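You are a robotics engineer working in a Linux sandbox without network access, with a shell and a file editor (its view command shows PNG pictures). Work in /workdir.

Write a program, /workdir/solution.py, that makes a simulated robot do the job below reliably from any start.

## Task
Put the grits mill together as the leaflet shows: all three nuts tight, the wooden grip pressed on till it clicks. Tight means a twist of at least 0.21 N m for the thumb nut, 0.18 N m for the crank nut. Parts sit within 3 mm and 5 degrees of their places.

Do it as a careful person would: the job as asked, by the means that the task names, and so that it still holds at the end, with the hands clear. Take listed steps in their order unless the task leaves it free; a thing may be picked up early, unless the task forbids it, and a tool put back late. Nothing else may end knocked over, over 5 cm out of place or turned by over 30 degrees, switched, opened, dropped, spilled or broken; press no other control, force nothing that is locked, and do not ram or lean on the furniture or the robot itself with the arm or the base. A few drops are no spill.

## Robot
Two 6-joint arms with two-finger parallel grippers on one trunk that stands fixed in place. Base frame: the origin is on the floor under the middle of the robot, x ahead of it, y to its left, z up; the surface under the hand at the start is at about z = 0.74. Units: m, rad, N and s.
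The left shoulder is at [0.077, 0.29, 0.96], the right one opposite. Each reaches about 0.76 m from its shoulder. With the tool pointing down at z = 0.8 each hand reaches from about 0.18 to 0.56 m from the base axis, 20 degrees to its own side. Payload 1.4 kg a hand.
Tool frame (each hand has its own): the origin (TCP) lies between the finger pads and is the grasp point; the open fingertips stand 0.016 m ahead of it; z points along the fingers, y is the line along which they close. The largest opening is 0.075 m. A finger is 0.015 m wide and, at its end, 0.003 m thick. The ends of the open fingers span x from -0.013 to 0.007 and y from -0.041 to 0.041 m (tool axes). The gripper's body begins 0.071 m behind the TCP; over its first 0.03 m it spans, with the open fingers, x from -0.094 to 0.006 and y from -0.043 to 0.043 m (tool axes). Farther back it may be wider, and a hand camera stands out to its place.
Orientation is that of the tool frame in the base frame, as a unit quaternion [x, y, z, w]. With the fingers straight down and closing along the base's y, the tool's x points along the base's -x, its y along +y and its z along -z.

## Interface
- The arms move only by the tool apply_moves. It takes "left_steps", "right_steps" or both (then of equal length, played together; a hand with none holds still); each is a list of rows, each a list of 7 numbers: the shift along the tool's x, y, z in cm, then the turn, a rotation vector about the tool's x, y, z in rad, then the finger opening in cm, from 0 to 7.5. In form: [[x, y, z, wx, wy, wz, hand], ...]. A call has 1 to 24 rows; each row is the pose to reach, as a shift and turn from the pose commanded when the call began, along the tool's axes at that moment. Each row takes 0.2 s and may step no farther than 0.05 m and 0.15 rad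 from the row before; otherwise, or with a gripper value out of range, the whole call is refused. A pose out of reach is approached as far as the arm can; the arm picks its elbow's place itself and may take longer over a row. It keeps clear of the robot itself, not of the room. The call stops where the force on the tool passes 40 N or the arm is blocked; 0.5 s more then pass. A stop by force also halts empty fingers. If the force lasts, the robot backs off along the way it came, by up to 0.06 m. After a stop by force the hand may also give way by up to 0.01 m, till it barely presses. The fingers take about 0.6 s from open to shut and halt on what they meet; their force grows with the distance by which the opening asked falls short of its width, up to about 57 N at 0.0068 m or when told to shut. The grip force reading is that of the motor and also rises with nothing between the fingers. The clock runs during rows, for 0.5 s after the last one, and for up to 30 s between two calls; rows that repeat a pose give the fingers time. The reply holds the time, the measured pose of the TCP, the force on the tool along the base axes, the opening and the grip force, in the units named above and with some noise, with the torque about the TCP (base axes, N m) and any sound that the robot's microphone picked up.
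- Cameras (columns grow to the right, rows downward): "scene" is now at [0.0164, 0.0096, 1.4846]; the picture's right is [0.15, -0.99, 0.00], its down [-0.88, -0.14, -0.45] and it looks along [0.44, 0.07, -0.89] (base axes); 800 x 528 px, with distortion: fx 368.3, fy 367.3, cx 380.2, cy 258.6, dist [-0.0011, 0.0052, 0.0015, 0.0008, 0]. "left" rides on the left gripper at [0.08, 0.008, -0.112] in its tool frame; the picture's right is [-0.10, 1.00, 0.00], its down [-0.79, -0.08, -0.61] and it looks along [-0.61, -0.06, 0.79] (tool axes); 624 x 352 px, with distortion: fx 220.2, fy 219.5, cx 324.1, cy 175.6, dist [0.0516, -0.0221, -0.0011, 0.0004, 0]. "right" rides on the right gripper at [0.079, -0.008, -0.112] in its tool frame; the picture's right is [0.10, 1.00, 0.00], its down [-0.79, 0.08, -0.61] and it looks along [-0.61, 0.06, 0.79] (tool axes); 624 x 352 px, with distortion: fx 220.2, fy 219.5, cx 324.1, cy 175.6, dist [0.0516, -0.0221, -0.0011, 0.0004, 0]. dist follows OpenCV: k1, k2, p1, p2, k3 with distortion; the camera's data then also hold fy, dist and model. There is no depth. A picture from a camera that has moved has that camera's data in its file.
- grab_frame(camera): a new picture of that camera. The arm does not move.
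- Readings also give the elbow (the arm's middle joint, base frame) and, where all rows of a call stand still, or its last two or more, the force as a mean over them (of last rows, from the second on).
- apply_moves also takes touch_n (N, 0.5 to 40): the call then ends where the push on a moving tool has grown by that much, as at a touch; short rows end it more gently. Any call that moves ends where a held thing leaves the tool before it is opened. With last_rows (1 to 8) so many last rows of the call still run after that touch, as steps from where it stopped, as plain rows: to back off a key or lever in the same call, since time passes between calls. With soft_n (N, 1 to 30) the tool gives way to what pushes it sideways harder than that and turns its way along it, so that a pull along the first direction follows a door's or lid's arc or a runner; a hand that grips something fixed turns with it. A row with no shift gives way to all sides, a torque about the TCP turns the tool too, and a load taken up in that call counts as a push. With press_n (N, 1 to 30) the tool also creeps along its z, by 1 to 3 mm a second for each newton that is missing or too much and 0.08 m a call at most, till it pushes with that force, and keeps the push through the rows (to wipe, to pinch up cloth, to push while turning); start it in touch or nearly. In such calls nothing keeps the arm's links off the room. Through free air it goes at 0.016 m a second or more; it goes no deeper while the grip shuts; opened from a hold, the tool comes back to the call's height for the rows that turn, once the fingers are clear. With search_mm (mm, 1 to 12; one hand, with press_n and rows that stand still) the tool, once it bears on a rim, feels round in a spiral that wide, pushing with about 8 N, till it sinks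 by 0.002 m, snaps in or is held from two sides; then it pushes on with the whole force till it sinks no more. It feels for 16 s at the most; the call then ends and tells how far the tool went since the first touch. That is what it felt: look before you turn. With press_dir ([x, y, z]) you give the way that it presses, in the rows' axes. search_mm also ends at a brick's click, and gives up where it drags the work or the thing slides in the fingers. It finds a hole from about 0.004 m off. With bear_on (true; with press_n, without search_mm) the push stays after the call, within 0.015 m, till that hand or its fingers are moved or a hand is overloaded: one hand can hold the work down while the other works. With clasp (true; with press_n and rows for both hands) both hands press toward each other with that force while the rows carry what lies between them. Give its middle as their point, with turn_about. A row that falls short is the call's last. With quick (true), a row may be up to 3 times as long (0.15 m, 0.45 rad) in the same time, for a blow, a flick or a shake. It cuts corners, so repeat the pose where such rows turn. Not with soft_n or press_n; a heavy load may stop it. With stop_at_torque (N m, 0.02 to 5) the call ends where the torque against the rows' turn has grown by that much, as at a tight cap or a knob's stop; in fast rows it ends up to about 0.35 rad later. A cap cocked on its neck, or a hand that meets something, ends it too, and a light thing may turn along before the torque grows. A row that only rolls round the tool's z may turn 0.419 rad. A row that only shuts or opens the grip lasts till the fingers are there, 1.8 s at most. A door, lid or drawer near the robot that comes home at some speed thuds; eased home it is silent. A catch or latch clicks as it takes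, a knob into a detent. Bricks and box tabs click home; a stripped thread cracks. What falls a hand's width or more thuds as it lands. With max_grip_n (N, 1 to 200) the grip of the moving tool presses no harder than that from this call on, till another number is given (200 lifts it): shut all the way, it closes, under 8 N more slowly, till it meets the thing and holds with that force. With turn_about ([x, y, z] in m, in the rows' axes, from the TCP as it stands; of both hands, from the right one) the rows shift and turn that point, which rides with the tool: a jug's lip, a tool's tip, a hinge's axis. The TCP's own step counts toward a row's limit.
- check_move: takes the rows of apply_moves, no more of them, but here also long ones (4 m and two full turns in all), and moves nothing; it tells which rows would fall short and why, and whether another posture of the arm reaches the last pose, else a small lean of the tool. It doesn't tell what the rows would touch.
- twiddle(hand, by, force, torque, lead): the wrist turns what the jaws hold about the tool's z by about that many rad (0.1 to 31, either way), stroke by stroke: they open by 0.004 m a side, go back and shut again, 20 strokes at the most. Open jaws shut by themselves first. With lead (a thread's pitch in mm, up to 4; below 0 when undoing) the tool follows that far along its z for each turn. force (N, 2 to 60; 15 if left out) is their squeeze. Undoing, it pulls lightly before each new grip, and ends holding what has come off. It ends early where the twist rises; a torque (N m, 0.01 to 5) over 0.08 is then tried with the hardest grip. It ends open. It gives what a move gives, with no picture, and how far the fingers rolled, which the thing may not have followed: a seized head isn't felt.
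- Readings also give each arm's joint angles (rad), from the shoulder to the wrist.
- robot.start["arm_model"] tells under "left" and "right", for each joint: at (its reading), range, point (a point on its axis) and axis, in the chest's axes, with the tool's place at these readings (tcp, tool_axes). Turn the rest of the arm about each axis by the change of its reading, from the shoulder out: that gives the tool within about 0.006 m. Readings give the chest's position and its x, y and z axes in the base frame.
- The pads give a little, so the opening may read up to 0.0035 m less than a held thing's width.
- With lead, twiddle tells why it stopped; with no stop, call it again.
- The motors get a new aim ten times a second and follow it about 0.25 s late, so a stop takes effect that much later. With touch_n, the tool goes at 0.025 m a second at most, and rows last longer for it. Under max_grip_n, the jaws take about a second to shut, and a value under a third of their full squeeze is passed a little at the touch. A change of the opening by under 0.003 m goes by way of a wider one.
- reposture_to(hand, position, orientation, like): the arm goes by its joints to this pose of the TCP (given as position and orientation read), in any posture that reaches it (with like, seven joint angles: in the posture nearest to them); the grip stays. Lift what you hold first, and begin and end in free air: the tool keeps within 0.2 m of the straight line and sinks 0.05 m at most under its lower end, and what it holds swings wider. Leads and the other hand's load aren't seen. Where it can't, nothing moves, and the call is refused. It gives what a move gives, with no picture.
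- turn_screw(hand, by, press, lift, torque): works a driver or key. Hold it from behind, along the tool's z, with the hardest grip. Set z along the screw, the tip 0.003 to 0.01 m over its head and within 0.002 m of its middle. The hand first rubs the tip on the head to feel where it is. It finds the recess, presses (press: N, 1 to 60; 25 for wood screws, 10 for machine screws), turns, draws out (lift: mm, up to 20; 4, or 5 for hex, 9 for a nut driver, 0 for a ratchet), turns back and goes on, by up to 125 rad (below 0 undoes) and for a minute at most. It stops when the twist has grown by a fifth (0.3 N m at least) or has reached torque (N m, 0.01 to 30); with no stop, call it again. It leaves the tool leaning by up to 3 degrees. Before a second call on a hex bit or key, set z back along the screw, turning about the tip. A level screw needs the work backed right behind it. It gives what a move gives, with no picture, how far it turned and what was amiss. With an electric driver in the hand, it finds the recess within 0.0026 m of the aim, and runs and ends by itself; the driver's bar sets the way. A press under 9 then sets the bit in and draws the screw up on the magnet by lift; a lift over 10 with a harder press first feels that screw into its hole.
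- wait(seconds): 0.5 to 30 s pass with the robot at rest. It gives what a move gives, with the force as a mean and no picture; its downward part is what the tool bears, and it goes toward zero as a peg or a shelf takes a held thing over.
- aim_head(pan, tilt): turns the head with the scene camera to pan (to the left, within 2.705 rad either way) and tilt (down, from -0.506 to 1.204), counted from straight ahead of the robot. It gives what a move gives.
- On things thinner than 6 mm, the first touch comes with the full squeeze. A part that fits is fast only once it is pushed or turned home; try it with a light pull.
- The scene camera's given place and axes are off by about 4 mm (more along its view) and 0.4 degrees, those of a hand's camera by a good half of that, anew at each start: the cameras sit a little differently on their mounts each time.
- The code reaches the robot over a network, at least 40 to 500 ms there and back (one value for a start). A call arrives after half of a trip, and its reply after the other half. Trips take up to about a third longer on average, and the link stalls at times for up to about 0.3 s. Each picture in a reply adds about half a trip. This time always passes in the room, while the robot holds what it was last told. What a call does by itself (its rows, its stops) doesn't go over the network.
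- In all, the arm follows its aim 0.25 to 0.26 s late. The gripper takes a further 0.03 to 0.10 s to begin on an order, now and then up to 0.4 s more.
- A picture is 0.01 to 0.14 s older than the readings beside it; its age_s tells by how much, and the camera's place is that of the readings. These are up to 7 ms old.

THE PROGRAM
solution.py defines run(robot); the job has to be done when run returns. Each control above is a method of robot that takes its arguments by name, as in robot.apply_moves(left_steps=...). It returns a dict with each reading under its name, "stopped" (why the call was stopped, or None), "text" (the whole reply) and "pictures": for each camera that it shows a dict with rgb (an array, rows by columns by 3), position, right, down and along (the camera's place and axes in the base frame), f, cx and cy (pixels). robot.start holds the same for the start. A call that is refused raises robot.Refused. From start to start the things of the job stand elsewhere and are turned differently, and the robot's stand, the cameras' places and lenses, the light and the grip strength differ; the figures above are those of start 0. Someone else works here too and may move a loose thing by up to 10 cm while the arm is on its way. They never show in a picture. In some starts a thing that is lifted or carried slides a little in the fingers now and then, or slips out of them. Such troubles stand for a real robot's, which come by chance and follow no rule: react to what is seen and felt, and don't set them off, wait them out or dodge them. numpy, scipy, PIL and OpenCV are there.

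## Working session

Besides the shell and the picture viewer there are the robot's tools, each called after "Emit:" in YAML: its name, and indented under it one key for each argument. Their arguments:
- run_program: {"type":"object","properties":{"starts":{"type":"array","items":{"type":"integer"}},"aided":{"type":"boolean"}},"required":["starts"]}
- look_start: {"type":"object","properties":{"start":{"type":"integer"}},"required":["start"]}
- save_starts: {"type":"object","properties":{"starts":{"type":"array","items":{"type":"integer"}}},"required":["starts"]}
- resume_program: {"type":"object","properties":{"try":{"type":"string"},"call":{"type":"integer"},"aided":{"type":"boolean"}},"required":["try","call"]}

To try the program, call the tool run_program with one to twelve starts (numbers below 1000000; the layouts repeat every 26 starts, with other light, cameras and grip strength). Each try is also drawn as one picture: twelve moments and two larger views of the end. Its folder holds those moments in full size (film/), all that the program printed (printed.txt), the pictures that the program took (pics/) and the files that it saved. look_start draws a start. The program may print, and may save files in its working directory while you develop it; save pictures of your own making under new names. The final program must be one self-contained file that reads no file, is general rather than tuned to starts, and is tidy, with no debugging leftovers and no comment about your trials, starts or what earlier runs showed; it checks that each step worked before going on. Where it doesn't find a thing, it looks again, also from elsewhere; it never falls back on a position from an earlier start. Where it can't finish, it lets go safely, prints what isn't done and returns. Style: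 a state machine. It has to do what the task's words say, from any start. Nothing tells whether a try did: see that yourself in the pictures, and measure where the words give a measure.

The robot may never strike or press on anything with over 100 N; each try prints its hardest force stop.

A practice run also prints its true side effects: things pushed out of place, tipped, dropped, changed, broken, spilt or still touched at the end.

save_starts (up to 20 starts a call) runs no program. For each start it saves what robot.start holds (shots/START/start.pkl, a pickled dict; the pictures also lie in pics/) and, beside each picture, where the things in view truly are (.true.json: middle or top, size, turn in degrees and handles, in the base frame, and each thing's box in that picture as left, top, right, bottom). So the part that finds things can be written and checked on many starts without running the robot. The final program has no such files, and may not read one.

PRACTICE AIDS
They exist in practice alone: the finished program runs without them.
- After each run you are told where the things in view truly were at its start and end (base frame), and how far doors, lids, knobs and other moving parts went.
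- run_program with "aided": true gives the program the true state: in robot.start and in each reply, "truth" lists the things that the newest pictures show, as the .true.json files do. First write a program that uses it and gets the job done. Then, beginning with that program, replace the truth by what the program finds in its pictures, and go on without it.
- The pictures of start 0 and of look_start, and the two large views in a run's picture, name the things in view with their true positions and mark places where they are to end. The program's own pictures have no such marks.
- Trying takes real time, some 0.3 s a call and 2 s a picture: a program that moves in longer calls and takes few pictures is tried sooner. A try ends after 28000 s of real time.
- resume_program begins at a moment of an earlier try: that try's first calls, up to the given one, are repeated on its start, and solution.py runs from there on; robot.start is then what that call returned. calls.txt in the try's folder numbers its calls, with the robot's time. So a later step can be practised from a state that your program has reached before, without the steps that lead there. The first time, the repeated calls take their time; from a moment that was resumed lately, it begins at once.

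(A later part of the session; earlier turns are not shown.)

```bash
cd /workdir/dev/src; cat 45_eyes.py 50_arm.py
```

```text
# ---------------------------------------------------------------------------- finding things

Guess = namedtuple("Guess", "score pose spread doubt")
FLAT = (0.012, 0.012, 0.0007, 0.003, 0.003, 0.2)
UNEVEN = (0.012, 0.012, 0.002, 0.2, 0.2, 0.2)
UPRIGHT = (0.002, 0.002, 0.001, 0.02, 0.02, 0)
FINGERS = ["finger+", "finger-"]
PLAIN_ENOUGH = 0.85
BORNE_OUT = 0.35


class Eyes:
    """Takes pictures and brings the world into line with them."""

    def __init__(self, world):
        self.world, self.link, self.whites = world, world.link, {}

    def take_picture(self, camera):
        """A new picture, with the robot's hands masked."""
        world, estimate = self.world, self.world.estimate
        view = View(f"{camera} camera", self.link.picture(camera))
        if camera == "scene":
            estimate.put("head", None, view.given, [0.0003] * 3 + [0.001] * 3)
            view.hide_behind([(SHAPES["stand"], self.seen(view, None))])
        else:
            self.link.joints[camera] = inverse(camera, view.given @ inv(world.mounts[camera]))
            hand, half = f"{camera} hand", self.link.reading[f"{camera}_grip_width"] / 2
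            estimate.put(hand, camera, np.eye(4), [0.0006] * 3 + [0.003] * 3)
            for name, way in zip(FINGERS, (1, -1)):
                estimate.put(name, hand, shift(y=way * half), [0.0003] * 3 + [0] * 3)
            view.hide_behind([(SHAPES["palm"], inv(estimate.frame[view.camera]))])
        for side in set(SIDES) - {camera}:
            balls = hand_balls(0.05)
            view.hide_balls(apply(self.seen(view, side), balls[:, :3]), balls[:, 3])
        view.white = self.whites.get(view.camera, self.whites.get("scene camera", view.white))
        return view

    def seen(self, view, name):
        """A thing's pose in the camera's frame."""
        return inv(self.world.pose(view.camera)) @ self.world.pose(name)

    def in_view(self, view, names):
        return [name for name in names
                if view.shows(apply(self.seen(view, name), shape_of(name).points[::7])).any()]

    def masked(self, view, names):
        """The same picture, less what the named things cover."""
        view = copy.copy(view)
        items = [(shape_of(name), self.seen(view, name)) for name in self.in_view(view, names)]
        if items:
            view.hide_behind(items)
        return view

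    def clear_for(self, view, names):
        """The same picture, less what covers the named things."""
        return self.masked(view, [name for name in self.world.things if name not in names + BOARDS])

    def balance_white(self, view, points):
        """Take the brightest of some points on the boards or the table as white."""
        points = apply(inv(self.world.pose(view.camera)), points)
        tones = view.sample(view.tones, view.project(points[view.shows(points)]))
        if len(tones) > 200:
            bright = tones[np.argsort(tones[:, 2])[int(0.7 * len(tones)):int(0.92 * len(tones))]]
            view.white = self.whites[view.camera] = np.median(bright, axis=0)
            view.colour_maps.clear()

    def find_table(self, view):
        points = apply(inv(self.world.pose(view.camera)), at_height(GRID, TABLE))
        wood = view.sample(view.likeness("wood"), view.project(points)) * view.shows(points)
        cells = cv2.morphologyEx((cv2.blur(wood, (3, 3)) > 0.4).astype(np.uint8), cv2.MORPH_OPEN,
                                 np.ones((3, 3)))
        _, labels, stats, _ = cv2.connectedComponentsWithStats(cells)
        cells *= (stats[:, cv2.CC_STAT_AREA] > 1500)[labels]
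        if cells.mean() < 0.15:
            raise Setback("the table is not to be seen")
        self.world.table = Table(cv2.morphologyEx(cells, cv2.MORPH_CLOSE, np.ones((1, 45)),
                                                  borderValue=0) | cells)

    @staticmethod
    def scores(estimate, view, names):
        """How well the edges and colours of a picture bear out each thing; None if it hardly shows."""
        scores = {}
        for name, outline in zip(names, estimate.outlines(view, names)):
            borne, total = view.support(outline)
            scores[name] = borne / (total + 2) if total > 5 else None
        return scores

    def colour_spots(self, view, name, near):
        """The places on the table with the most of a thing's colour."""
        world, shape = self.world, shape_of(name)
        points = apply(inv(world.pose(view.camera)),
                       at_height(GRID, TABLE + 0.005 + min(shape.centre[2], 0.025)))
        like = view.sample(view.likeness(shape.colour), view.project(points))
        inset = np.maximum(world.table.inset(GRID), world.table.inset(GRID + (0.05, 0)))
        like *= view.shows(points) & (inset > -0.02)
        coarse = max(1, int(shape.radius / CELL / 12))
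        like = cv2.blur(like, (coarse, coarse))[::coarse, ::coarse]
        spots, size = GRID[::coarse, ::coarse], 0.55 * max(shape.radius, 0.012) / CELL / coarse
        blob = sum(weight * cv2.GaussianBlur(like, (0, 0), blur, borderType=cv2.BORDER_CONSTANT)
                   for weight, blur in ((1, size), (-0.7, 2 * size)))
        peaks = (blob > 0.02) & (blob == cv2.dilate(blob, np.ones((9, 9))))
        peaks &= self.is_open(name, spots, near)
        return spots[peaks][np.argsort(-blob[peaks])[:5]]

    def is_open(self, name, spots, near):
        """Whether a thing may be at each spot: close enough, and not where another one is."""
        world, possible = self.world, np.ones(spots.shape[:-1], bool)
        if near is not None:
            possible &= norm(spots - near[:2], axis=-1) < 0.16
        for other in world.things:
            rivals = kind_of(name) == kind_of(other) or (name in LEAFLET and other in LEAFLET)
            if other != name and rivals and other not in world.held.values():
                room = max(shape_of(other).radius * (0.3 if other == "crank" else 0.55), 0.015)
                possible &= norm(spots - world.middle(other)[:2], axis=-1) > room
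        return possible

    def ways_to_lie(self, name, spot):
        """The turns in which a thing may lie at a spot, each with its spread and doubt."""
        part, downhill = part_of(name), self.world.downhill(name, spot, 0.012)
        leans = [0] + [share * part.leans for share in (0.05, 0.45, 0.85)] * bool(downhill.any())
        for rest, lean in product(part.rests, sorted(set(leans))):
            leaning = from_twist(np.r_[0, 0, 0, lean * np.cross((0, 0, 1), downhill)])
            period = part.period or 2 * PI * (abs(np.sin(rest)) > 0.1)
            for yaw in around(max(1, round(period / (0.26 if part.period else 0.52))), period):
                yield (leaning @ turn_z(yaw) @ turn_x(rest), UNEVEN if lean else FLAT,
                       0.02 * bool(lean) + 0.01 * lean + 0.06 * bool(rest) + 0.001 * rest)

    def rough_guess(self, view, name, spot, turn, spread, doubt):
        world, shape = self.world, shape_of(name)
        camera = world.pose(view.camera)
        pose = world.resting(name, turn, spot)
        middle = apply(inv(camera) @ pose, shape.centre)
        reach = min(int((0.4 * shape.radius + 0.008) * view.focal[0] / norm(middle)), 90) + 1
        offset, score = view.best_shift(shape, inv(camera) @ pose, reach)
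        ray = camera[:3, :3] @ view.ray(view.project(middle) + offset)
        for _ in range(2):
            drop = apply(pose, shape.centre)[2] - camera[2, 3]
            pose = world.resting(name, turn, camera[:3, 3] + ray * drop / min(ray[2], -0.1))
        return Guess(score * view.fullness(shape, inv(camera) @ pose) - doubt, pose, spread, doubt)

    def refined(self, view, name, guess):
        trial, shape = Estimate(), shape_of(name)
        trial.put(view.camera, None, self.world.pose(view.camera), [0.001] * 3 + [0.004] * 3)
        put_thing(trial, name, None, guess.pose, guess.spread)
        size = shape.radius / norm((guess.pose - trial.pose(view.camera))[:3, 3]) * view.focal[0]
        trial.fit(view, [name], [width for width in COARSE if width < max(size / 6, 2)] + [0.7])
        pose = trial.pose(name)
        seen = inv(trial.pose(view.camera)) @ pose
        score = (1.3 * (self.scores(trial, view, [name])[name] or 0)
                 + 0.7 * view.colour_match(shape, seen, 0)[0, 0])
        return guess._replace(score=score * view.fullness(shape, seen) - guess.doubt, pose=pose)

    def confirms(self, view, name):
        """Whether a thing shows where it is believed to be."""
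        guess = Guess(0, self.world.pose(name), (0.002, 0.002, 0.001, 0.02, 0.02, 0.02), 0)
        return self.refined(self.clear_for(view, [name]), name, guess).score > 0.85 * PLAIN_ENOUGH

    def recognise(self, view, name, near=None, likely=()):
        """Look for a thing, at its likely poses and wherever its colour shows."""
        world = self.world
        view, guesses = self.clear_for(view, [name]), []
        for spot in self.colour_spots(view, name, near):
            rough = [self.rough_guess(view, name, spot, *way)
                     for way in self.ways_to_lie(name, spot)]
            rough.sort(key=lambda guess: -guess.score)
            best_of_kind = {guess.doubt: guess for guess in reversed(rough[3:])}
            guesses += rough[:3] + list(best_of_kind.values())
        top = max([guess.score for guess in guesses], default=0)
        guesses = [guess for guess in guesses if guess.score > top - 0.3]
        guesses += [Guess(0, pose, spread, 0) for pose, spread in likely]
        guesses = [self.refined(view, name, guess) for guess in guesses]
        best = max(guesses, key=lambda guess: guess.score, default=None)
        if best is None or best.score < PLAIN_ENOUGH:
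            return False
        pose = best.pose
        if best.spread is FLAT:
            pose = world.resting(name, levelled(pose) if tilt_of(pose) < 0.1 else pose)
        world.put(name, None, pose, best.spread)
        world.estimate.fit(view, [name], FINE[1:])
        return True

    def fit(self, view, names, widths=COARSE):
        """Fit those of the named things that the picture bears out; gives their scores."""
        world = self.world
        view = self.clear_for(view, names)
        names, doubtful = self.in_view(view, names), {}
        while names:
            trial = world.estimate.fork()
            trial.fit(view, names, widths)
            scores = self.scores(trial, view, names)
            poor = {name: score for name, score in scores.items()
                    if score is not None and score < BORNE_OUT}
            if not poor:
                world.estimate = trial
                return scores | doubtful
            doubtful |= poor
            names = [name for name in names if name not in poor]
        return doubtful

    def follow(self, view, name, spread, axes=np.eye(4), turns=(0,)):
        """Catch up with a thing that may have jumped; tells whether it was found."""
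        view, before = self.clear_for(view, [name]), self.world.estimate
        best = self.scores(before, view, [name])[name] or 0
        for turn in turns:
            trial = before.fork()
            trial.frame[name] = trial.frame[name] @ turn_z(turn)
            trial.loosen(name, spread, axes)
            trial.shift_onto(view, name, 25)
            trial.fit(view, [name], COARSE[2:])
            score = self.scores(trial, view, [name])[name] or 0
            if score > best + 0.07 * (self.world.estimate is before):
                self.world.estimate, best = trial, score
        return best > BORNE_OUT

    def look(self, camera, also=()):
        """Take a picture with a hand and place it by the boards, the mill and the fingers."""
        world = self.world
        view = self.take_picture(camera)
        names = [name for name in world.things
                 if name in [*BOARDS, *world.mill, world.held.get(camera), *also]] + FINGERS
        if view.camera not in self.whites:
            world.estimate.fit(view, FINGERS, COARSE[2:])
            world.estimate.shift_onto(self.masked(view, FINGERS), "base", 45)
        view.scores = self.fit(view, names, COARSE[2 * (view.camera in self.whites):])
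        if view.camera not in self.whites:
            self.balance_white(view, np.vstack([apply(world.pose(name), shape_of(name).cloud(0.01))
                                                for name in BOARDS]))
        return self.masked(view, FINGERS)
# ---------------------------------------------------------------------------- moving an arm

STIFFNESS = np.array([80, 80, 80, 10, 10, 10.0])
SHOULDER_LIFT = np.array([0, -1.0, 0, 0, 0, 0])
PAD = np.array([-0.0015, 0, 0.007])     # the point between the fingers that takes a part


def eased(count):
    """Shares of a way for about count full steps, with a soft start and end."""
    steps = np.r_[0.5, np.ones(max(int(count), 0)), 0.6, 0.25]
    return np.cumsum(steps) / steps.sum()


class Arm:
    """One arm. Poses are true ones, and the commands lead the joints by their friction."""

    def __init__(self, side, world):
        self.side, self.world, self.link = side, world, world.link
        self.aim, self.adrift = forward(side, self.joints)[0], True
        self.opening, self.load = 0.05, 0.0
        spot = shoulder(side) + (0.115, 0.11 * SIDES[side], 0.08)
        self.rest = inverse(side, pointing_down(spot, bearing(side, spot), 0.25))

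    @property
    def joints(self):
        return self.link.joints[self.side]

    @property
    def pose(self):
        return self.world.pose(f"{self.side} hand")

    @property
    def held(self):
        return self.world.held.get(self.side)

    @property
    def grasp(self):
        """The tool's pose in the frame of the part that it holds."""
        return inv(self.world.estimate.frame[self.held])

    def reads(self, what):
        return np.asarray(self.link.reading[f"{self.side}_{what}"])

    def solve(self, poses):
        """The joint readings at which the tool truly has these poses."""
        estimate = self.world.estimate
        foot, hand = (inv(estimate.frame[f"{self.side} {node}"]) for node in ("foot", "hand"))
        return inverse(self.side, foot @ poses @ hand) - estimate.joint_errors[self.side]

    def lead(self, joints, way, force):
        """How far the command must lie from the joints to move them one way and exert a force."""
        far = (UPPER_ARM * np.sin(joints[1]) - 0.35
               + FOREARM * np.sin(joints[1] + joints[2] - ELBOW_BEND))
        up = np.array([0.004, 0.018 + 0.045 * far, 0.010, 0.011, 0.011, 0.011])
        down = np.array([0.004, 0.022 + 0.083 * far, 0.018, 0.011, 0.011, 0.011])
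        rates = point_rates(self.side, joints, apply(forward(self.side, joints)[0], PAD))
        torque = (np.asarray(force) + (0, 0, self.load)) @ rates
        return (up - down) / 2 + way * (up + down) / 2 + torque / STIFFNESS

    def send(self, commands, **options):
        """Command poses as they are read; tells whether a stop on torque ended the move."""
        rows, haste = [self.aim], 3 if options.get("quick") else 1
        for command in commands:
            last = rows[-1]
            step = to_twist(inv(last) @ command)
            count = int(max(norm(step[:3]) / 0.048, norm(step[3:]) / 0.145) / haste) + 1
            rows += [last @ from_twist(step * (k + 1) / count) for k in range(count)]
        for first in range(1, len(rows), 21):
            batch = rows[first:first + 21]
            twists = [to_twist(inv(self.aim) @ row) for row in batch]
            options[f"{self.side}_steps"] = [
                np.r_[100 * twist[:3], twist[3:], 100 * self.opening].tolist() for twist in twists]
            reply = self.link.call("apply_moves", **options)
            self.aim = batch[-1]
            trouble = reply["stopped"] or ("out of reach" in reply["text"] and "out of reach")
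            if trouble:
                self.aim = forward(self.side, self.joints + self.lead(self.joints, 0, 0))[0]
                self.adrift = True
                if "stop_at_torque" in options and "torque" in trouble:
                    return True
                raise Setback(f"the {self.side} arm stopped: {trouble}")
        return False

    def play(self, postures, force=0.0, **options):
        """Go through joint postures, one to a row."""
        if slack(np.array(postures)).min() < min(0, slack(self.joints) - 0.03):
            raise Setback(f"the {self.side} arm does not reach that far")
        if self.adrift:
            self.link.call("reposture_to", hand=self.side, position=self.aim[:3, 3].tolist(),
                           orientation=Rotation.from_matrix(self.aim[:3, :3]).as_quat().tolist(),
                           like=self.reads("joint angles").tolist())
            self.adrift = False
        last, way, commands = self.joints, np.zeros(6), []
        for joints in postures:
            moves = np.abs(joints - last) > 0.0015
            way, last = np.where(moves, np.sign(joints - last), way), np.where(moves, joints, last)
            commands.append(forward(self.side, joints + self.lead(joints, way, force))[0])
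        return self.send(commands + commands[-1:], **options)

    def slide(self, pose, speed=0.015, force=0.0):
        """Go straight to a pose, by about speed metres a row."""
        start = self.pose
        twist = to_twist(inv(start) @ pose)
        shares = eased(max(norm(twist[:3]) / speed, norm(twist[3:]) / 0.1))
        self.play(self.solve(np.array([start @ from_twist(twist * k) for k in shares])), force)

    def descend(self, pose):
        """Go down to a pose in short legs; tells whether nothing held the hand up."""
        start = self.pose
        twist = to_twist(inv(start) @ pose)
        legs = int(norm(twist[:3]) / 0.02) + 1
        for leg in range(legs):
            stop = start @ from_twist(twist * (leg + 1) / legs)
            self.slide(stop, 0.008)
            if self.pose[2, 3] > stop[2, 3] + 0.0045:
                return False
        return True

    def turn(self, pose, centre, angles, **options):
        """Swing a pose through angles about the vertical through centre."""
        return self.play(self.solve(np.array([spin(centre, angle) @ pose for angle in angles])),
                         **options)

    def relax(self):
        self.play([self.joints])

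    def nudge(self, point, miss):
        """Move a point that rides with the tool by a small x, y and yaw, by the wrist alone."""
        rates = np.r_[point_rates(self.side, self.joints, point)[:2, 3:],
                      0.1 * forward(self.side, self.joints)[1][5:, 3:]]
        step = np.linalg.solve(rates.T @ rates + 0.0003 * np.eye(3), rates.T @ (miss * (1, 1, 0.1)))
        self.play([self.joints + np.r_[0, 0, 0, step - run_up] for run_up in (0.012, 0.012, 0.006, 0)])

    def set_fingers(self, opening):
        self.opening = opening
        self.send([self.aim] * 2)

    def grips(self, width):
        return max(width - 0.0045, 0.0007) < self.reads("grip_width") < width + 0.003

    def gaps(self, poses, balls, obstacles):
        """The free room round each ball at each pose; the arm's own upper part counts too."""
        centres = np.swapaxes(poses[..., :3, :3] @ balls[:, :3].T + poses[..., :3, 3:], -1, -2)
        swing, lift = np.moveaxis(self.solve(poses)[..., None, :2], -1, 0)
        upper_arm = np.stack([np.sin(lift) * np.cos(swing),
                              np.sin(lift) * np.sin(swing) * -SIDES[self.side], np.cos(lift)], -1)
        offsets = centres - shoulder(self.side)
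        along = np.clip((offsets * upper_arm).sum(-1, keepdims=True), 0, UPPER_ARM)
        own = norm(offsets - along * upper_arm, axis=-1) - 0.04
        return np.minimum(own, obstacles.distance(centres)) - balls[:, 3]

    def strain(self, poses):
        """A cost for how hard poses are to reach."""
        joints = self.solve(poses)
        spare = slack(joints)
        cost = (4 * np.maximum(0.4 - spare, 0) + 0.15 * np.abs(joints[..., 5])
                + 0.3 * np.abs(joints[..., 4] - PI / 2))
        return np.where(spare < 0.08, np.inf, cost)

    def crowding(self, poses, balls, obstacles):
        """A cost for how little room there is round the hand at poses."""
        needed = np.clip(0.4 * balls[:, 3], 0.0006, 0.006)
        room = (self.gaps(poses, balls, obstacles) / needed).min(-1)
        return np.where(room < 1, np.inf, 0.4 * np.maximum(3 - room, 0))

    def balls(self):
        """The room that the hand and its load take up."""
        balls = hand_balls(round(max(self.opening, float(self.reads("grip_width"))), 3))
        if self.held:
            points = apply(inv(self.grasp), shape_of(self.held).cloud(0.01))
            balls = np.vstack([balls, at_height(points, 0.002)])
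        return balls

    def travel(self, goal):
        """Go to a joint posture, over whatever is in the way."""
        estimate, balls = self.world.estimate, self.balls()
        obstacles = self.world.obstacles(hands=[estimate.pose(side) for side in SIDES
                                                if side != self.side])
        foot, errors = estimate.frame[f"{self.side} foot"], estimate.joint_errors[self.side]
        best, widest = None, -np.inf
        for first, second in sorted(product((0, 0.12, 0.25, 0.4, 0.6, 0.85), repeat=2), key=sum):
            corners = np.array([self.joints, self.joints + first * SHOULDER_LIFT,
                                goal + second * SHOULDER_LIFT, goal])
            tools = np.array([foot @ forward(self.side, joints + errors)[0]
                              for joints in self.along(corners, 0.05)])
            gaps = self.gaps(tools, balls, obstacles).min(1)
            from_ends = [gaps[end] - 0.002 + 0.2 * norm(tools[:, :3, 3] - tools[end, :3, 3], axis=1)
                         for end in (0, -1)]
            spare = (gaps - np.minimum(np.minimum(*from_ends), 0.025)).min()
            if spare > widest:
                best, widest = corners, spare
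            if spare >= 0:
                break
        self.play(self.along(best, 0.1))
        estimate.loosen(self.side, (0.001, 0.0015, 0.0015, 0.002, 0.002, 0.002))

    @staticmethod
    def along(corners, pace):
        lengths = norm(np.diff(corners, axis=0) * (1.2, 1.4, 1, 0.7, 0.8, 0.8), axis=1) + 1e-6
        marks = np.r_[0, np.cumsum(lengths)]
        stops = eased(marks[-1] / pace) * marks[-1]
        return np.array([np.interp(stops, marks, column) for column in corners.T]).T

    def go(self, pose):
        self.travel(self.solve(pose))

    def park(self):
        if np.abs(self.joints - self.rest).max() > 0.1:
            self.travel(self.rest)

    def viewpoint(self, point, distance, aside=0.0):
        """A free pose with the fingers aimed at a point, and how awkward it is."""
        choices = np.array(list(product(np.linspace(-1.8, 1.8, 13), np.linspace(-0.3, 1.1, 8),
                                        (0, 0.04, 0.08))))
        poses = np.array([pointing_down(point, bearing(self.side, point) + yaw, pitch)
                          @ shift(z=-distance - more) for yaw, pitch, more in choices])
        cost = np.abs(choices - (aside, 0.1, 0)) @ (0.4, 1, 10)
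        cost[slack(self.solve(poses)) < 0.08] = np.inf
        obstacles = self.world.obstacles()
        for index in np.argsort(cost)[:np.isfinite(cost).sum()]:
            if self.gaps(poses[index], self.balls(), obstacles).min() > 0.02:
                return poses[index], cost[index]
        return None, np.inf
```

```bash
cd /workdir/dev/src; cat 60_plan.py 65_skills.py
```

```text
# ---------------------------------------------------------------------------- planning

APPROACH, RISE = 0.045, 0.05
EASY_PITCH = 0.26           # the lean of the tool that puts the wrist straight over the fingers
YAWS = around(24)
YAW_STEP = YAWS[1]
LONGEST_STROKE = 11         # in steps of yaw
REGRASP_COST = 3.0

Grasp = namedtuple("Grasp", "pose width pitch")
Move = namedtuple("Move", "arm grasp turn target final")
Station = namedtuple("Station", "poses costs")
Stroke = namedtuple("Stroke", "arm grasp angle cost")


def grasp_at(hold, turn, pitch):
    """The tool's pose in a part's frame, with the fingertips equally deep at any pitch."""
    lift = 0.0071 * (np.cos(pitch) - 1) + max(0.0068 * np.sin(pitch), -0.004 * np.sin(pitch))
    return Grasp(hold.frame @ pointing_down((0, 0, lift), turn, pitch) @ shift(*-PAD),
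                 hold.width, pitch)


@cache
def grasps_of(kind):
    """The grasps at which only the pads meet a part."""
    part, tree = PARTS[kind], cKDTree(SHAPES[kind].cloud(0.002))

    def room(grasp, opening):
        balls = hand_balls(opening)
        return (tree.query(apply(grasp.pose, balls[:, :3]))[0] - balls[:, 3]).min()

    grasps = [grasp_at(hold, turn, EASY_PITCH + step) for hold in part.holds
              for turn in around(hold.turns) for step in np.arange(-1.2, 0.9, 0.12)]
    return [grasp for grasp in grasps
            if room(grasp, grasp.width + part.gap) > 0.001 and room(grasp, grasp.width) > -0.002]


def own_turns(name):
    """The turns about its own axis that leave a part as it was."""
    period = part_of(name).period
    return np.array([turn_z(yaw) for yaw in (around(round(2 * PI / period)) if period else YAWS)])


class Planner:
    """Chooses hands, grasps and places."""

    def __init__(self, world, arms):
        self.world, self.arms = world, arms

    def station(self, name, poses, obstacles, rise=RISE):
        """What it costs to take or leave a part, by arm, grasp and pose of the part."""
        grasps = grasps_of(kind_of(name))
        tools = poses @ np.array([grasp.pose for grasp in grasps])[:, None]
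        dislike = np.array([[abs(grasp.pitch - EASY_PITCH)] for grasp in grasps])
        balls = hand_balls(grasps[0].width + part_of(name).gap)
        downward = (tools[..., 2, 2] < -0.4) & (np.abs(tools[..., 2, 1]) < 0.5)
        tools, costs = tools[downward], np.full((len(self.arms), *downward.shape), np.inf)
        for arm, table in zip(self.arms, costs):
            cost = np.max([arm.strain(stop) for stop in
                           (tools, tools @ shift(z=-APPROACH), shift(z=rise) @ tools)], axis=0)
            reached = np.isfinite(cost)
            cost[reached] += arm.crowding(tools[reached], balls, obstacles)
            table[downward] = cost + np.abs(tools[:, 2, 1])
        return Station(poses, costs + dislike)

    def at_seat(self, name, obstacles):
        """The station in the mill. Nuts and hexagons need room there for a sixth of a turn."""
        part = part_of(name)
        turns = own_turns(name) if part.period == PI else np.array([turn_z(yaw) for yaw in YAWS])
        poses, costs = self.station(name, self.world.seat(name) @ turns, obstacles,
                                    part.clear - part.seat)
        if part.tight or part.gates[-1].keyed:
            costs = np.max([np.roll(costs, step, -1) for step in range(5)], axis=0)
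        return Station(poses, costs)

    def on_ground(self, name, spots, rests, obstacles):
        """Pairs of stations: to leave a part on the ground, perhaps a little askew, and to take it."""
        world, part = self.world, part_of(name)
        tilts = (0, 0.2, -0.2) if len(part.rests) > 1 and not part.period else (0,)
        for spot, rest in product(spots, rests):
            period = part.period or 2 * PI * (abs(np.sin(rest)) > 0.1)
            for yaw in around(max(1, round(period / 0.8)), period):
                pose, turns = world.resting(name, turn_z(yaw) @ turn_x(rest), spot), own_turns(name)
                poses = np.array([world.resting(name, pose @ turn @ turn_y(tilt), spot)
                                  for tilt in tilts for turn in turns])
                costs = self.station(name, poses, obstacles).costs
                yield (Station(poses, costs + 4 * np.repeat(np.abs(tilts), len(turns))),
                       Station(poses[:len(turns)], costs[..., :len(turns)]))

    def next_move(self, name, lane=None):
        """The first move on a part's way into the mill, or out of the base's lane if one is given."""
        world, part = self.world, part_of(name)
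        obstacles, spots = world.obstacles(without=[name]), self.free_spots(name, lane)
        start = self.station(name, world.pose(name) @ own_turns(name), obstacles)
        goals, relays, routes = [] if lane is not None else [self.at_seat(name, obstacles)], [], []
        for count, rests, enough in ((0, (), 2 + REGRASP_COST), (6, part.rests[:1], 1e9),
                                     (3, part.rests[1:], 1e9)):
            relays += self.on_ground(name, spots[:count], rests, obstacles)
            if lane is not None:
                goals = [leave for leave, _ in relays]
            routes = self.routes(start, relays, goals)
            if routes and routes[0][0] < enough:
                break
        if not routes or np.isinf(routes[0][0]):
            raise Setback(f"no grasp brings the {name} on")
        _, station, final = routes[0]
        both = start.costs.min(-1) + station.costs.min(-1)
        choice = np.unravel_index(both.argmin(), both.shape)
        return Move(self.arms[choice[0]], grasps_of(kind_of(name))[choice[1]],
                    own_turns(name)[start.costs[choice].argmin()],
                    station.poses[station.costs[choice].argmin()], final and lane is None)

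    @staticmethod
    def routes(start, relays, goals):
        """The cost of the whole way by each first station, cheapest first."""
        stations = goals + [leave for leave, _ in relays]
        if not goals:
            return []
        leave = np.array([station.costs.min(-1).ravel() for station in stations])
        take = np.array([station.costs.min(-1).ravel()
                         for station in [start] + [take for _, take in relays]])
        steps = (take[:, None] + leave).min(-1)
        onward = np.r_[np.zeros(len(goals)), np.full(len(relays), np.inf)]
        for _ in range(3):
            onward[len(goals):] = REGRASP_COST + (steps[1:] + onward).min(1)
        totals = steps[0] + onward
        return [(totals[k], stations[k], k < len(goals)) for k in np.argsort(totals)]

    def lane_distance(self, points, lanes):
        """How close the base comes to points when it is drawn along each lane."""
        base = self.world.pose("base")
        moves = np.linspace(0, 1, 7)[:, None, None] * np.asarray(lanes)[..., None, None, :]
        local = (points[:, :2] - base[:2, 3] - moves) @ base[:2, :2]
        return norm(np.maximum(np.abs(local) - (0.078, 0.05), 0), axis=-1).min(-2) - 0.022

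    def free_spots(self, name, lane=None):
        """Spots with level ground and room for a part, the handiest first."""
        world, radius = self.world, max(shape_of(name).radius, shape_of(name).height / 2)
        spots = GRID[::3, ::3].reshape(-1, 2)
        others = np.vstack([apply(world.pose(other), shape_of(other).cloud(0.01))[:, :2]
                            for other in world.things if other not in [name, *BOARDS]])
        room = np.minimum(cKDTree(others).query(spots)[0], world.table.inset(spots)) - radius
        if lane is not None:
            room = np.minimum(room, self.lane_distance(spots, lane) - radius - 0.03)
        rings = at_height(spots, TABLE)[:, None] + circle(radius + 0.012, 0, 12)
        reach = np.array([norm(spots - shoulder(side)[:2], axis=1) for side in SIDES])
        cost = (np.maximum(reach.max(0), 0.5) + 2 * np.abs(reach.min(0) - 0.36)
                - 4 * np.minimum(room, 0.08))
        cost[(room < 0.02) | (np.ptp(world.ground(name, rings), axis=1) > 0)] = np.inf
        chosen = []
        while np.isfinite(cost.min()) and len(chosen) < 6:
            chosen.append(spots[cost.argmin()])
            cost[norm(spots - chosen[-1], axis=1) < 0.07] = np.inf
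        return chosen

    def in_lane(self, lanes):
        """For each loose part, whether it is in the way of the base along each lane."""
        world = self.world
        return {name: self.lane_distance(apply(world.pose(name), shape_of(name).cloud(0.02)),
                                         lanes).min(-1) < 0.02 for name in world.loose()}

    def lane(self):
        """The shift that brings the base within good reach of both arms; None if it is there."""
        world, base = self.world, self.world.pose("base")
        lanes = np.array([(0, 0), *product(np.arange(-0.3, 0.05, 0.01), np.arange(-0.1, 0.1, 0.01))])
        reach = np.sort([norm(base[:2, 3] + lanes - shoulder(side)[:2], axis=1) for side in SIDES], 0)
        beyond = np.maximum(reach.T - (0.39, 0.49), 0)
        if beyond[0].max() < 0.03:
            return None
        corners = apply(base, oblong(-100, 100, 72, 22, 0) / 1000)[:, :2]
        cost = (5 * beyond.sum(1) + norm(lanes, axis=1) + 0.02 * sum(self.in_lane(lanes).values())
                + 50 * np.maximum(0.012 - world.table.inset(corners + lanes[:, None]).min(1), 0))
        for board in BOARDS:
            room = self.lane_distance(apply(world.pose(board), SHAPES["board"].points[::9]), lanes)
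            cost += 50 * np.maximum(min(0.015, room[0].min()) - room.min(1), 0)
        return lanes[cost.argmin()] if cost.min() < cost[0] - 0.08 else None

    def drag(self, lane):
        """The move that draws the base along a lane, or along as much of it as one grasp can."""
        base, obstacles = self.world.pose("base"), self.world.obstacles(without=["base"])
        for share in (1, 0.5, 0.25):
            poses = np.array([shift(*lane * share * k) @ base for k in (0, 0.33, 0.67, 1)])
            costs = self.station("base", poses, obstacles, 0).costs.max(-1)
            if np.isfinite(costs.min()):
                arm, grasp = np.unravel_index(costs.argmin(), costs.shape)
                return Move(self.arms[arm], grasps_of("base")[grasp], np.eye(4), poses[-1], False)
        raise Setback("no hand gets hold of the base")

    def stroke(self, name, grasps, angle, arms, hands=()):
        """The grasp that turns a part in the mill by as much of an angle as can be."""
        pose, obstacles = self.world.pose(name), self.world.obstacles([name], hands)
        angles = np.linspace(0, angle, int(abs(angle) / YAW_STEP) + 2)
        tools = (np.array([pose @ turn_z(step) for step in angles])
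                 @ np.array([grasp.pose for grasp in grasps])[:, None])
        balls, strokes = hand_balls(grasps[0].width + part_of(name).gap), []
        for arm in arms:
            costs = np.maximum(arm.strain(tools), arm.strain(tools @ shift(z=-APPROACH)))
            reached = np.isfinite(costs)
            costs[reached] += arm.crowding(tools[reached], balls, obstacles)
            costs = np.maximum.accumulate(costs, 1) + 4 * np.log(angle / (angles + 1e-3 * angle))
            strokes += [Stroke(arm, grasp, angles[1 + cost[1:].argmin()],
                               cost[1:].min() + 3 * abs(grasp.pitch - EASY_PITCH))
                        for grasp, cost in zip(grasps, costs)]
        best = min(strokes, key=lambda stroke: stroke.cost)
        if np.isinf(best.cost):
            raise Setback(f"no hand has room to turn the {name}")
        return best

    def nut_stroke(self, name, arms, hands=()):
        grasps = [grasp_at(part_of(name).holds[0], yaw, EASY_PITCH + step)
                  for yaw in YAWS for step in (0, -0.15, 0.2)]
        return self.stroke(name, grasps, -LONGEST_STROKE * YAW_STEP, arms, hands)

    def crank_hold(self):
        """How to hold the crank's pin clear of the hand on the nut, after turning it by an angle."""
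        world, turner = self.world, self.nut_stroke("crank nut", self.arms)
        arm = next(arm for arm in self.arms if arm is not turner.arm)
        obstacles = world.obstacles(["crank"], [
            world.pose("crank nut") @ turn_z(share * turner.angle) @ turner.grasp.pose
            for share in np.linspace(0.15, 0.85, 5)])
        grasps = [grasp_at(CRANK_PIN, PI + turn, pitch) for turn in np.linspace(-1.2, 1.2, 9)
                  for pitch in (0.7, 0.9, 1.1, 1.3)]
        tools = (np.array([world.pose("crank") @ turn_z(yaw) for yaw in YAWS])
                 @ np.array([grasp.pose for grasp in grasps])[:, None])
        costs = np.maximum(arm.strain(tools), arm.strain(tools @ shift(z=-APPROACH)))
        costs += 2 * arm.crowding(tools, hand_balls(0.03), obstacles)
        costs += 0.8 * (YAWS > 0) + 0.1 * np.abs(wrap(YAWS))
        if np.isinf(costs.min()):
            raise Setback("no hand has room to hold the crank")
        grasp, yaw = np.unravel_index(costs.argmin(), costs.shape)
        return Stroke(arm, grasps[grasp], wrap(YAWS[yaw]), costs.min())
# ---------------------------------------------------------------------------- handwork

PLAINEST_FIRST = ["case", "runner stone", "hopper", "pan", "bed stone", "crank", "thumb nut 1",
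                  "thumb nut 2", "grip", "crank nut", "spindle"]
IN_HAND = np.array([0.002, 0.0005, 0.0015, 0.015, 0.04, 0.015])
SLID = (0.005, 0.0005, 0.005, 0.03, 0.2, 0.06)
SHOVED = (0.01, 0.01, 0, 0, 0, 0.1)
UNCHECKED = (0.001, 0.001, 0.004, 0.03, 0.03, 0.05)
SEATED = (0.0007, 0.0007, 0.0005, 0.007, 0.007, 0.02)
HOVER, DIP = 0.005, 0.007
OFFSETS = np.vstack([(0, 0, 0), circle(0.0015, 0, 6), circle(0.003, 0, 8)])[:, :2]
KEY_STEP, KEY_STEPS = 0.15, 7


class Worker:
    """The looks and moves that the steps of the job are made of."""

    def __init__(self, robot):
        self.link = Link(robot)
        self.world = World(self.link)
        self.eyes = Eyes(self.world)
        self.arms = [Arm(side, self.world) for side in SIDES]
        self.planner = Planner(self.world, self.arms)
        self.name, self.arm = "base", self.arms[0]      # the part and the arm at work
        self.holder = None                              # the arm that holds the crank still
        self.width = 0.0                                # the width of what was last taken

    @property
    def part(self):
        return part_of(self.name)

    def use(self, arm):
        """Work with one arm, or with none; the idle ones get out of the way."""
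        for other in sorted(self.arms, key=lambda other: other is not self.arm):
            if other not in (arm, self.holder):
                other.park()
        self.arm = arm or self.arm

    def overlook(self):
        """Look from above for every loose part that is not where it was."""
        world = self.world
        self.use(None)
        view = self.eyes.take_picture("scene")
        names = ["base"] * (len(world.mill) == 1) + [name for name in PLAINEST_FIRST
                                                     if name not in world.mill]
        stale = [name for name in names
                 if name in world.things and not self.eyes.confirms(view, name)]
        world.things = [name for name in world.things if name not in stale]
        for name in names:
            if name not in world.things and not self.recognise(view, name) and name in stale:
                world.things.append(name)

    def recognise(self, view, name, near=None):
        """Look for a part on the ground, where it last was, and the spindle in its socket."""
        world = self.world
        likely = [(world.pose(name), UNEVEN)] if name in world.things else []
        if name == "spindle":
            likely += [(world.pose(board) @ turn_z(yaw) @ shift(*SOCKET), UPRIGHT)
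                       for board, yaw in product(BOARDS, (0, PI))]
        found = self.eyes.recognise(view, name, near, likely)
        if found and name == "spindle" and tilt_of(world.pose(name)) < 0.2:
            if norm(world.off_seat(name)[:2, 3]) > 0.1:
                world.put("socket", None, levelled(world.pose(name)), 0)
        return found

    def look_at(self, point, distance, arms, aside=0.0):
        """Take a picture of a point with the handier arm; None if none can."""
        choices = [(*arm.viewpoint(point, distance, aside), arm) for arm in arms]
        pose, _, arm = min(choices, key=lambda choice: choice[1]
                           + 2 * norm(point - shoulder(choice[2].side)))
        if pose is None:
            return None
        self.use(arm)
        arm.opening = 0.06
        arm.go(pose)
        return self.eyes.look(arm.side)

    def look_at_mill(self):
        """Take a picture from where the hand is, and make sure of the mill and the load."""
        world, arm = self.world, self.arm
        if arm.held:
            self.check_grip()
            world.estimate.loosen(arm.held, 0.3 * IN_HAND, arm.grasp @ shift(*PAD))
        if "spindle" in world.mill:
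            world.estimate.loosen("spindle", (0, 0, 0, 0.003, 0.003, 0))
        if "crank" in world.mill:
            world.estimate.loosen("crank", (0, 0, 0, 0.005, 0.005, 0.04))
        view = self.eyes.look(arm.side)
        for name, turns in (("base", (0, 0.2, -0.2)), ("crank", around(18))):
            if name in world.mill and (view.scores.get(name) or 1) < BORNE_OUT:
                if not self.eyes.follow(view, name, SHOVED if name == "base" else UNCHECKED,
                                        turns=turns):
                    raise Setback(f"the {name} is not where it was")
        if arm.held and not self.eyes.follow(view, arm.held, SLID, arm.grasp @ shift(*PAD)):
            raise Setback("it sits oddly in the fingers")
        return view

    def take_hold(self, name, arm, grasp):
        """Come up to a part, look at it once more and close the fingers on it."""
        world = self.world
        self.use(arm)
        arm.opening = grasp.width + part_of(name).gap
        arm.go(world.pose(name) @ grasp.pose @ shift(z=-APPROACH))
        if name in world.mill:
            self.look_at_mill()
        elif not self.eyes.confirms(self.eyes.look(arm.side, [name]), name):
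            raise Setback("it is not where it was")
        goal = world.pose(name) @ grasp.pose
        arm.slide(goal @ shift(z=-0.02))
        arm.slide(goal, 0.008)
        if norm((arm.pose - goal)[:3, 3]) > 0.005:
            raise Setback("the fingers met something")
        self.width = grasp.width
        self.close()

    def close(self):
        self.arm.set_fingers(0)
        self.check_grip()

    def check_grip(self):
        if not self.arm.grips(self.width):
            raise Setback("the fingers do not have it")

    def release(self, arm):
        """Let go and draw the fingers back."""
        self.world.held.pop(arm.side, None)
        arm.load = 0.0
        if arm.opening == 0:
            arm.relax()
            arm.set_fingers(min(float(arm.reads("grip_width")) + 0.015, 0.075))
        for way in (arm.pose @ shift(z=-APPROACH), shift(z=APPROACH) @ arm.pose):
            if slack(arm.solve(way)) > 0:
                return arm.slide(way)

    def way_out(self, pose):
        """How far the part must rise from a pose to be free."""
        off = (inv(self.world.seat(self.name)) @ pose)[:3, 3] if self.part.host in self.world.mill else (1, 1, 1)
        return max(RISE, (self.part.clear - self.part.seat - off[2]) * (norm(off[:2]) < 0.05))

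    def over_seat(self, height, turn=0.0):
        """The tool's pose that holds the part square over its seat, at a height."""
        yaw = yaw_of(self.world.off_seat(self.name)) + turn + self.yaw_miss()
        return (self.world.seat(self.name) @ shift(z=height - self.part.seat) @ turn_z(yaw)
                @ self.arm.grasp)

    def yaw_miss(self):
        """The turn that brings the case's ears over the studs."""
        return -wrap(yaw_of(self.world.off_seat("case")), PI) if self.name == "case" else 0.0

    def straight_to(self, height):
        """The tool's pose that has the part straight above or below, at a height."""
        axis = self.world.seat(self.name)[:3, 2]
        return shift(*axis * (height - self.world.height(self.name))) @ self.arm.pose

    def lower(self, height):
        """Let the part down to a height, and free it where it catches."""
        for _ in range(3):
            if (self.arm.descend(self.straight_to(height))
                    or self.world.height(self.name) < self.part.seat + 0.006):
                return
            self.pass_gate(Gate(self.world.height(self.name)))
        raise Setback("it jams on its way down")

    def pass_gate(self, gate):
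        """Set the part down on a tight spot, shifted or turned anew each time, till it sinks in."""
        world, arm, name = self.world, self.arm, self.name
        unshifted = KEY_STEPS * gate.keyed
        for attempt in range(unshifted + len(OFFSETS)):
            if world.height(name) < gate.height + HOVER / 2:
                arm.slide(self.straight_to(gate.height + HOVER))
            if attempt and gate.keyed:
                turn = -KEY_STEP * (-1) ** ((attempt - 1) // KEY_STEPS)
                arm.slide(self.over_seat(gate.height + HOVER, turn))
            self.look_at_mill()
            off = world.off_seat(name)
            if tilt_of(off) > 0.03 or norm(off[:2, 3]) > 0.005:
                arm.slide(self.over_seat(gate.height + HOVER))
            pressed = self.land(gate, OFFSETS[max(attempt - unshifted, 0)])
            if world.height(name) > gate.height - 0.0035:
                arm.turn(pressed, world.pose(name)[:3, 3],
                         (0.03 if name == "case" else 0.08) * np.array([1, 1, 0, -1, -1, 0]))
            if self.has_passed(gate):
                return
        raise Setback("it does not go on")

    def has_passed(self, gate):
        """A nut sinks only a little before its thread bites, so it must be seen to sit squarely."""
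        if not self.part.tight:
            return self.world.height(self.name) < gate.height - 0.0035
        self.look_at_mill()
        return norm(self.world.off_seat(self.name)[:2, 3]) < 0.0015

    def land(self, gate, offset):
        """Line the part up by the wrist and let it down by the shoulder; gives the aim."""
        world, arm = self.world, self.arm
        target = apply(world.seat(self.name), (*offset, gate.height + gate.mouth - self.part.seat))
        for tries_left in (3, 2, 1, 0):
            mouth = apply(world.pose(self.name), (0, 0, gate.mouth))
            rate = point_rates(arm.side, arm.joints, mouth)[:, 1]
            angle = (target - mouth)[2] / rate[2]
            miss = np.r_[(target - mouth - rate * angle)[:2], self.yaw_miss()]
            if norm(miss * (1, 1, 0.07)) < 0.0006 or not tries_left:
                break
            arm.nudge(mouth, miss)
        angle -= DIP / rate[2]
        pressed = shift(*rate * angle) @ arm.pose
        arm.play([arm.joints - SHOULDER_LIFT * angle * share for share in eased(2)])
        return pressed

    def mount(self, rise, spread):
        """Count the part as in the mill, so far above its seat."""
        world, name = self.world, self.name
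        pose = world.seat(name) @ shift(z=rise) @ turn_z(yaw_of(world.off_seat(name)))
        world.put(name, self.part.host, pose, spread, pose)
        if name not in world.mill:
            world.mill.append(name)
```

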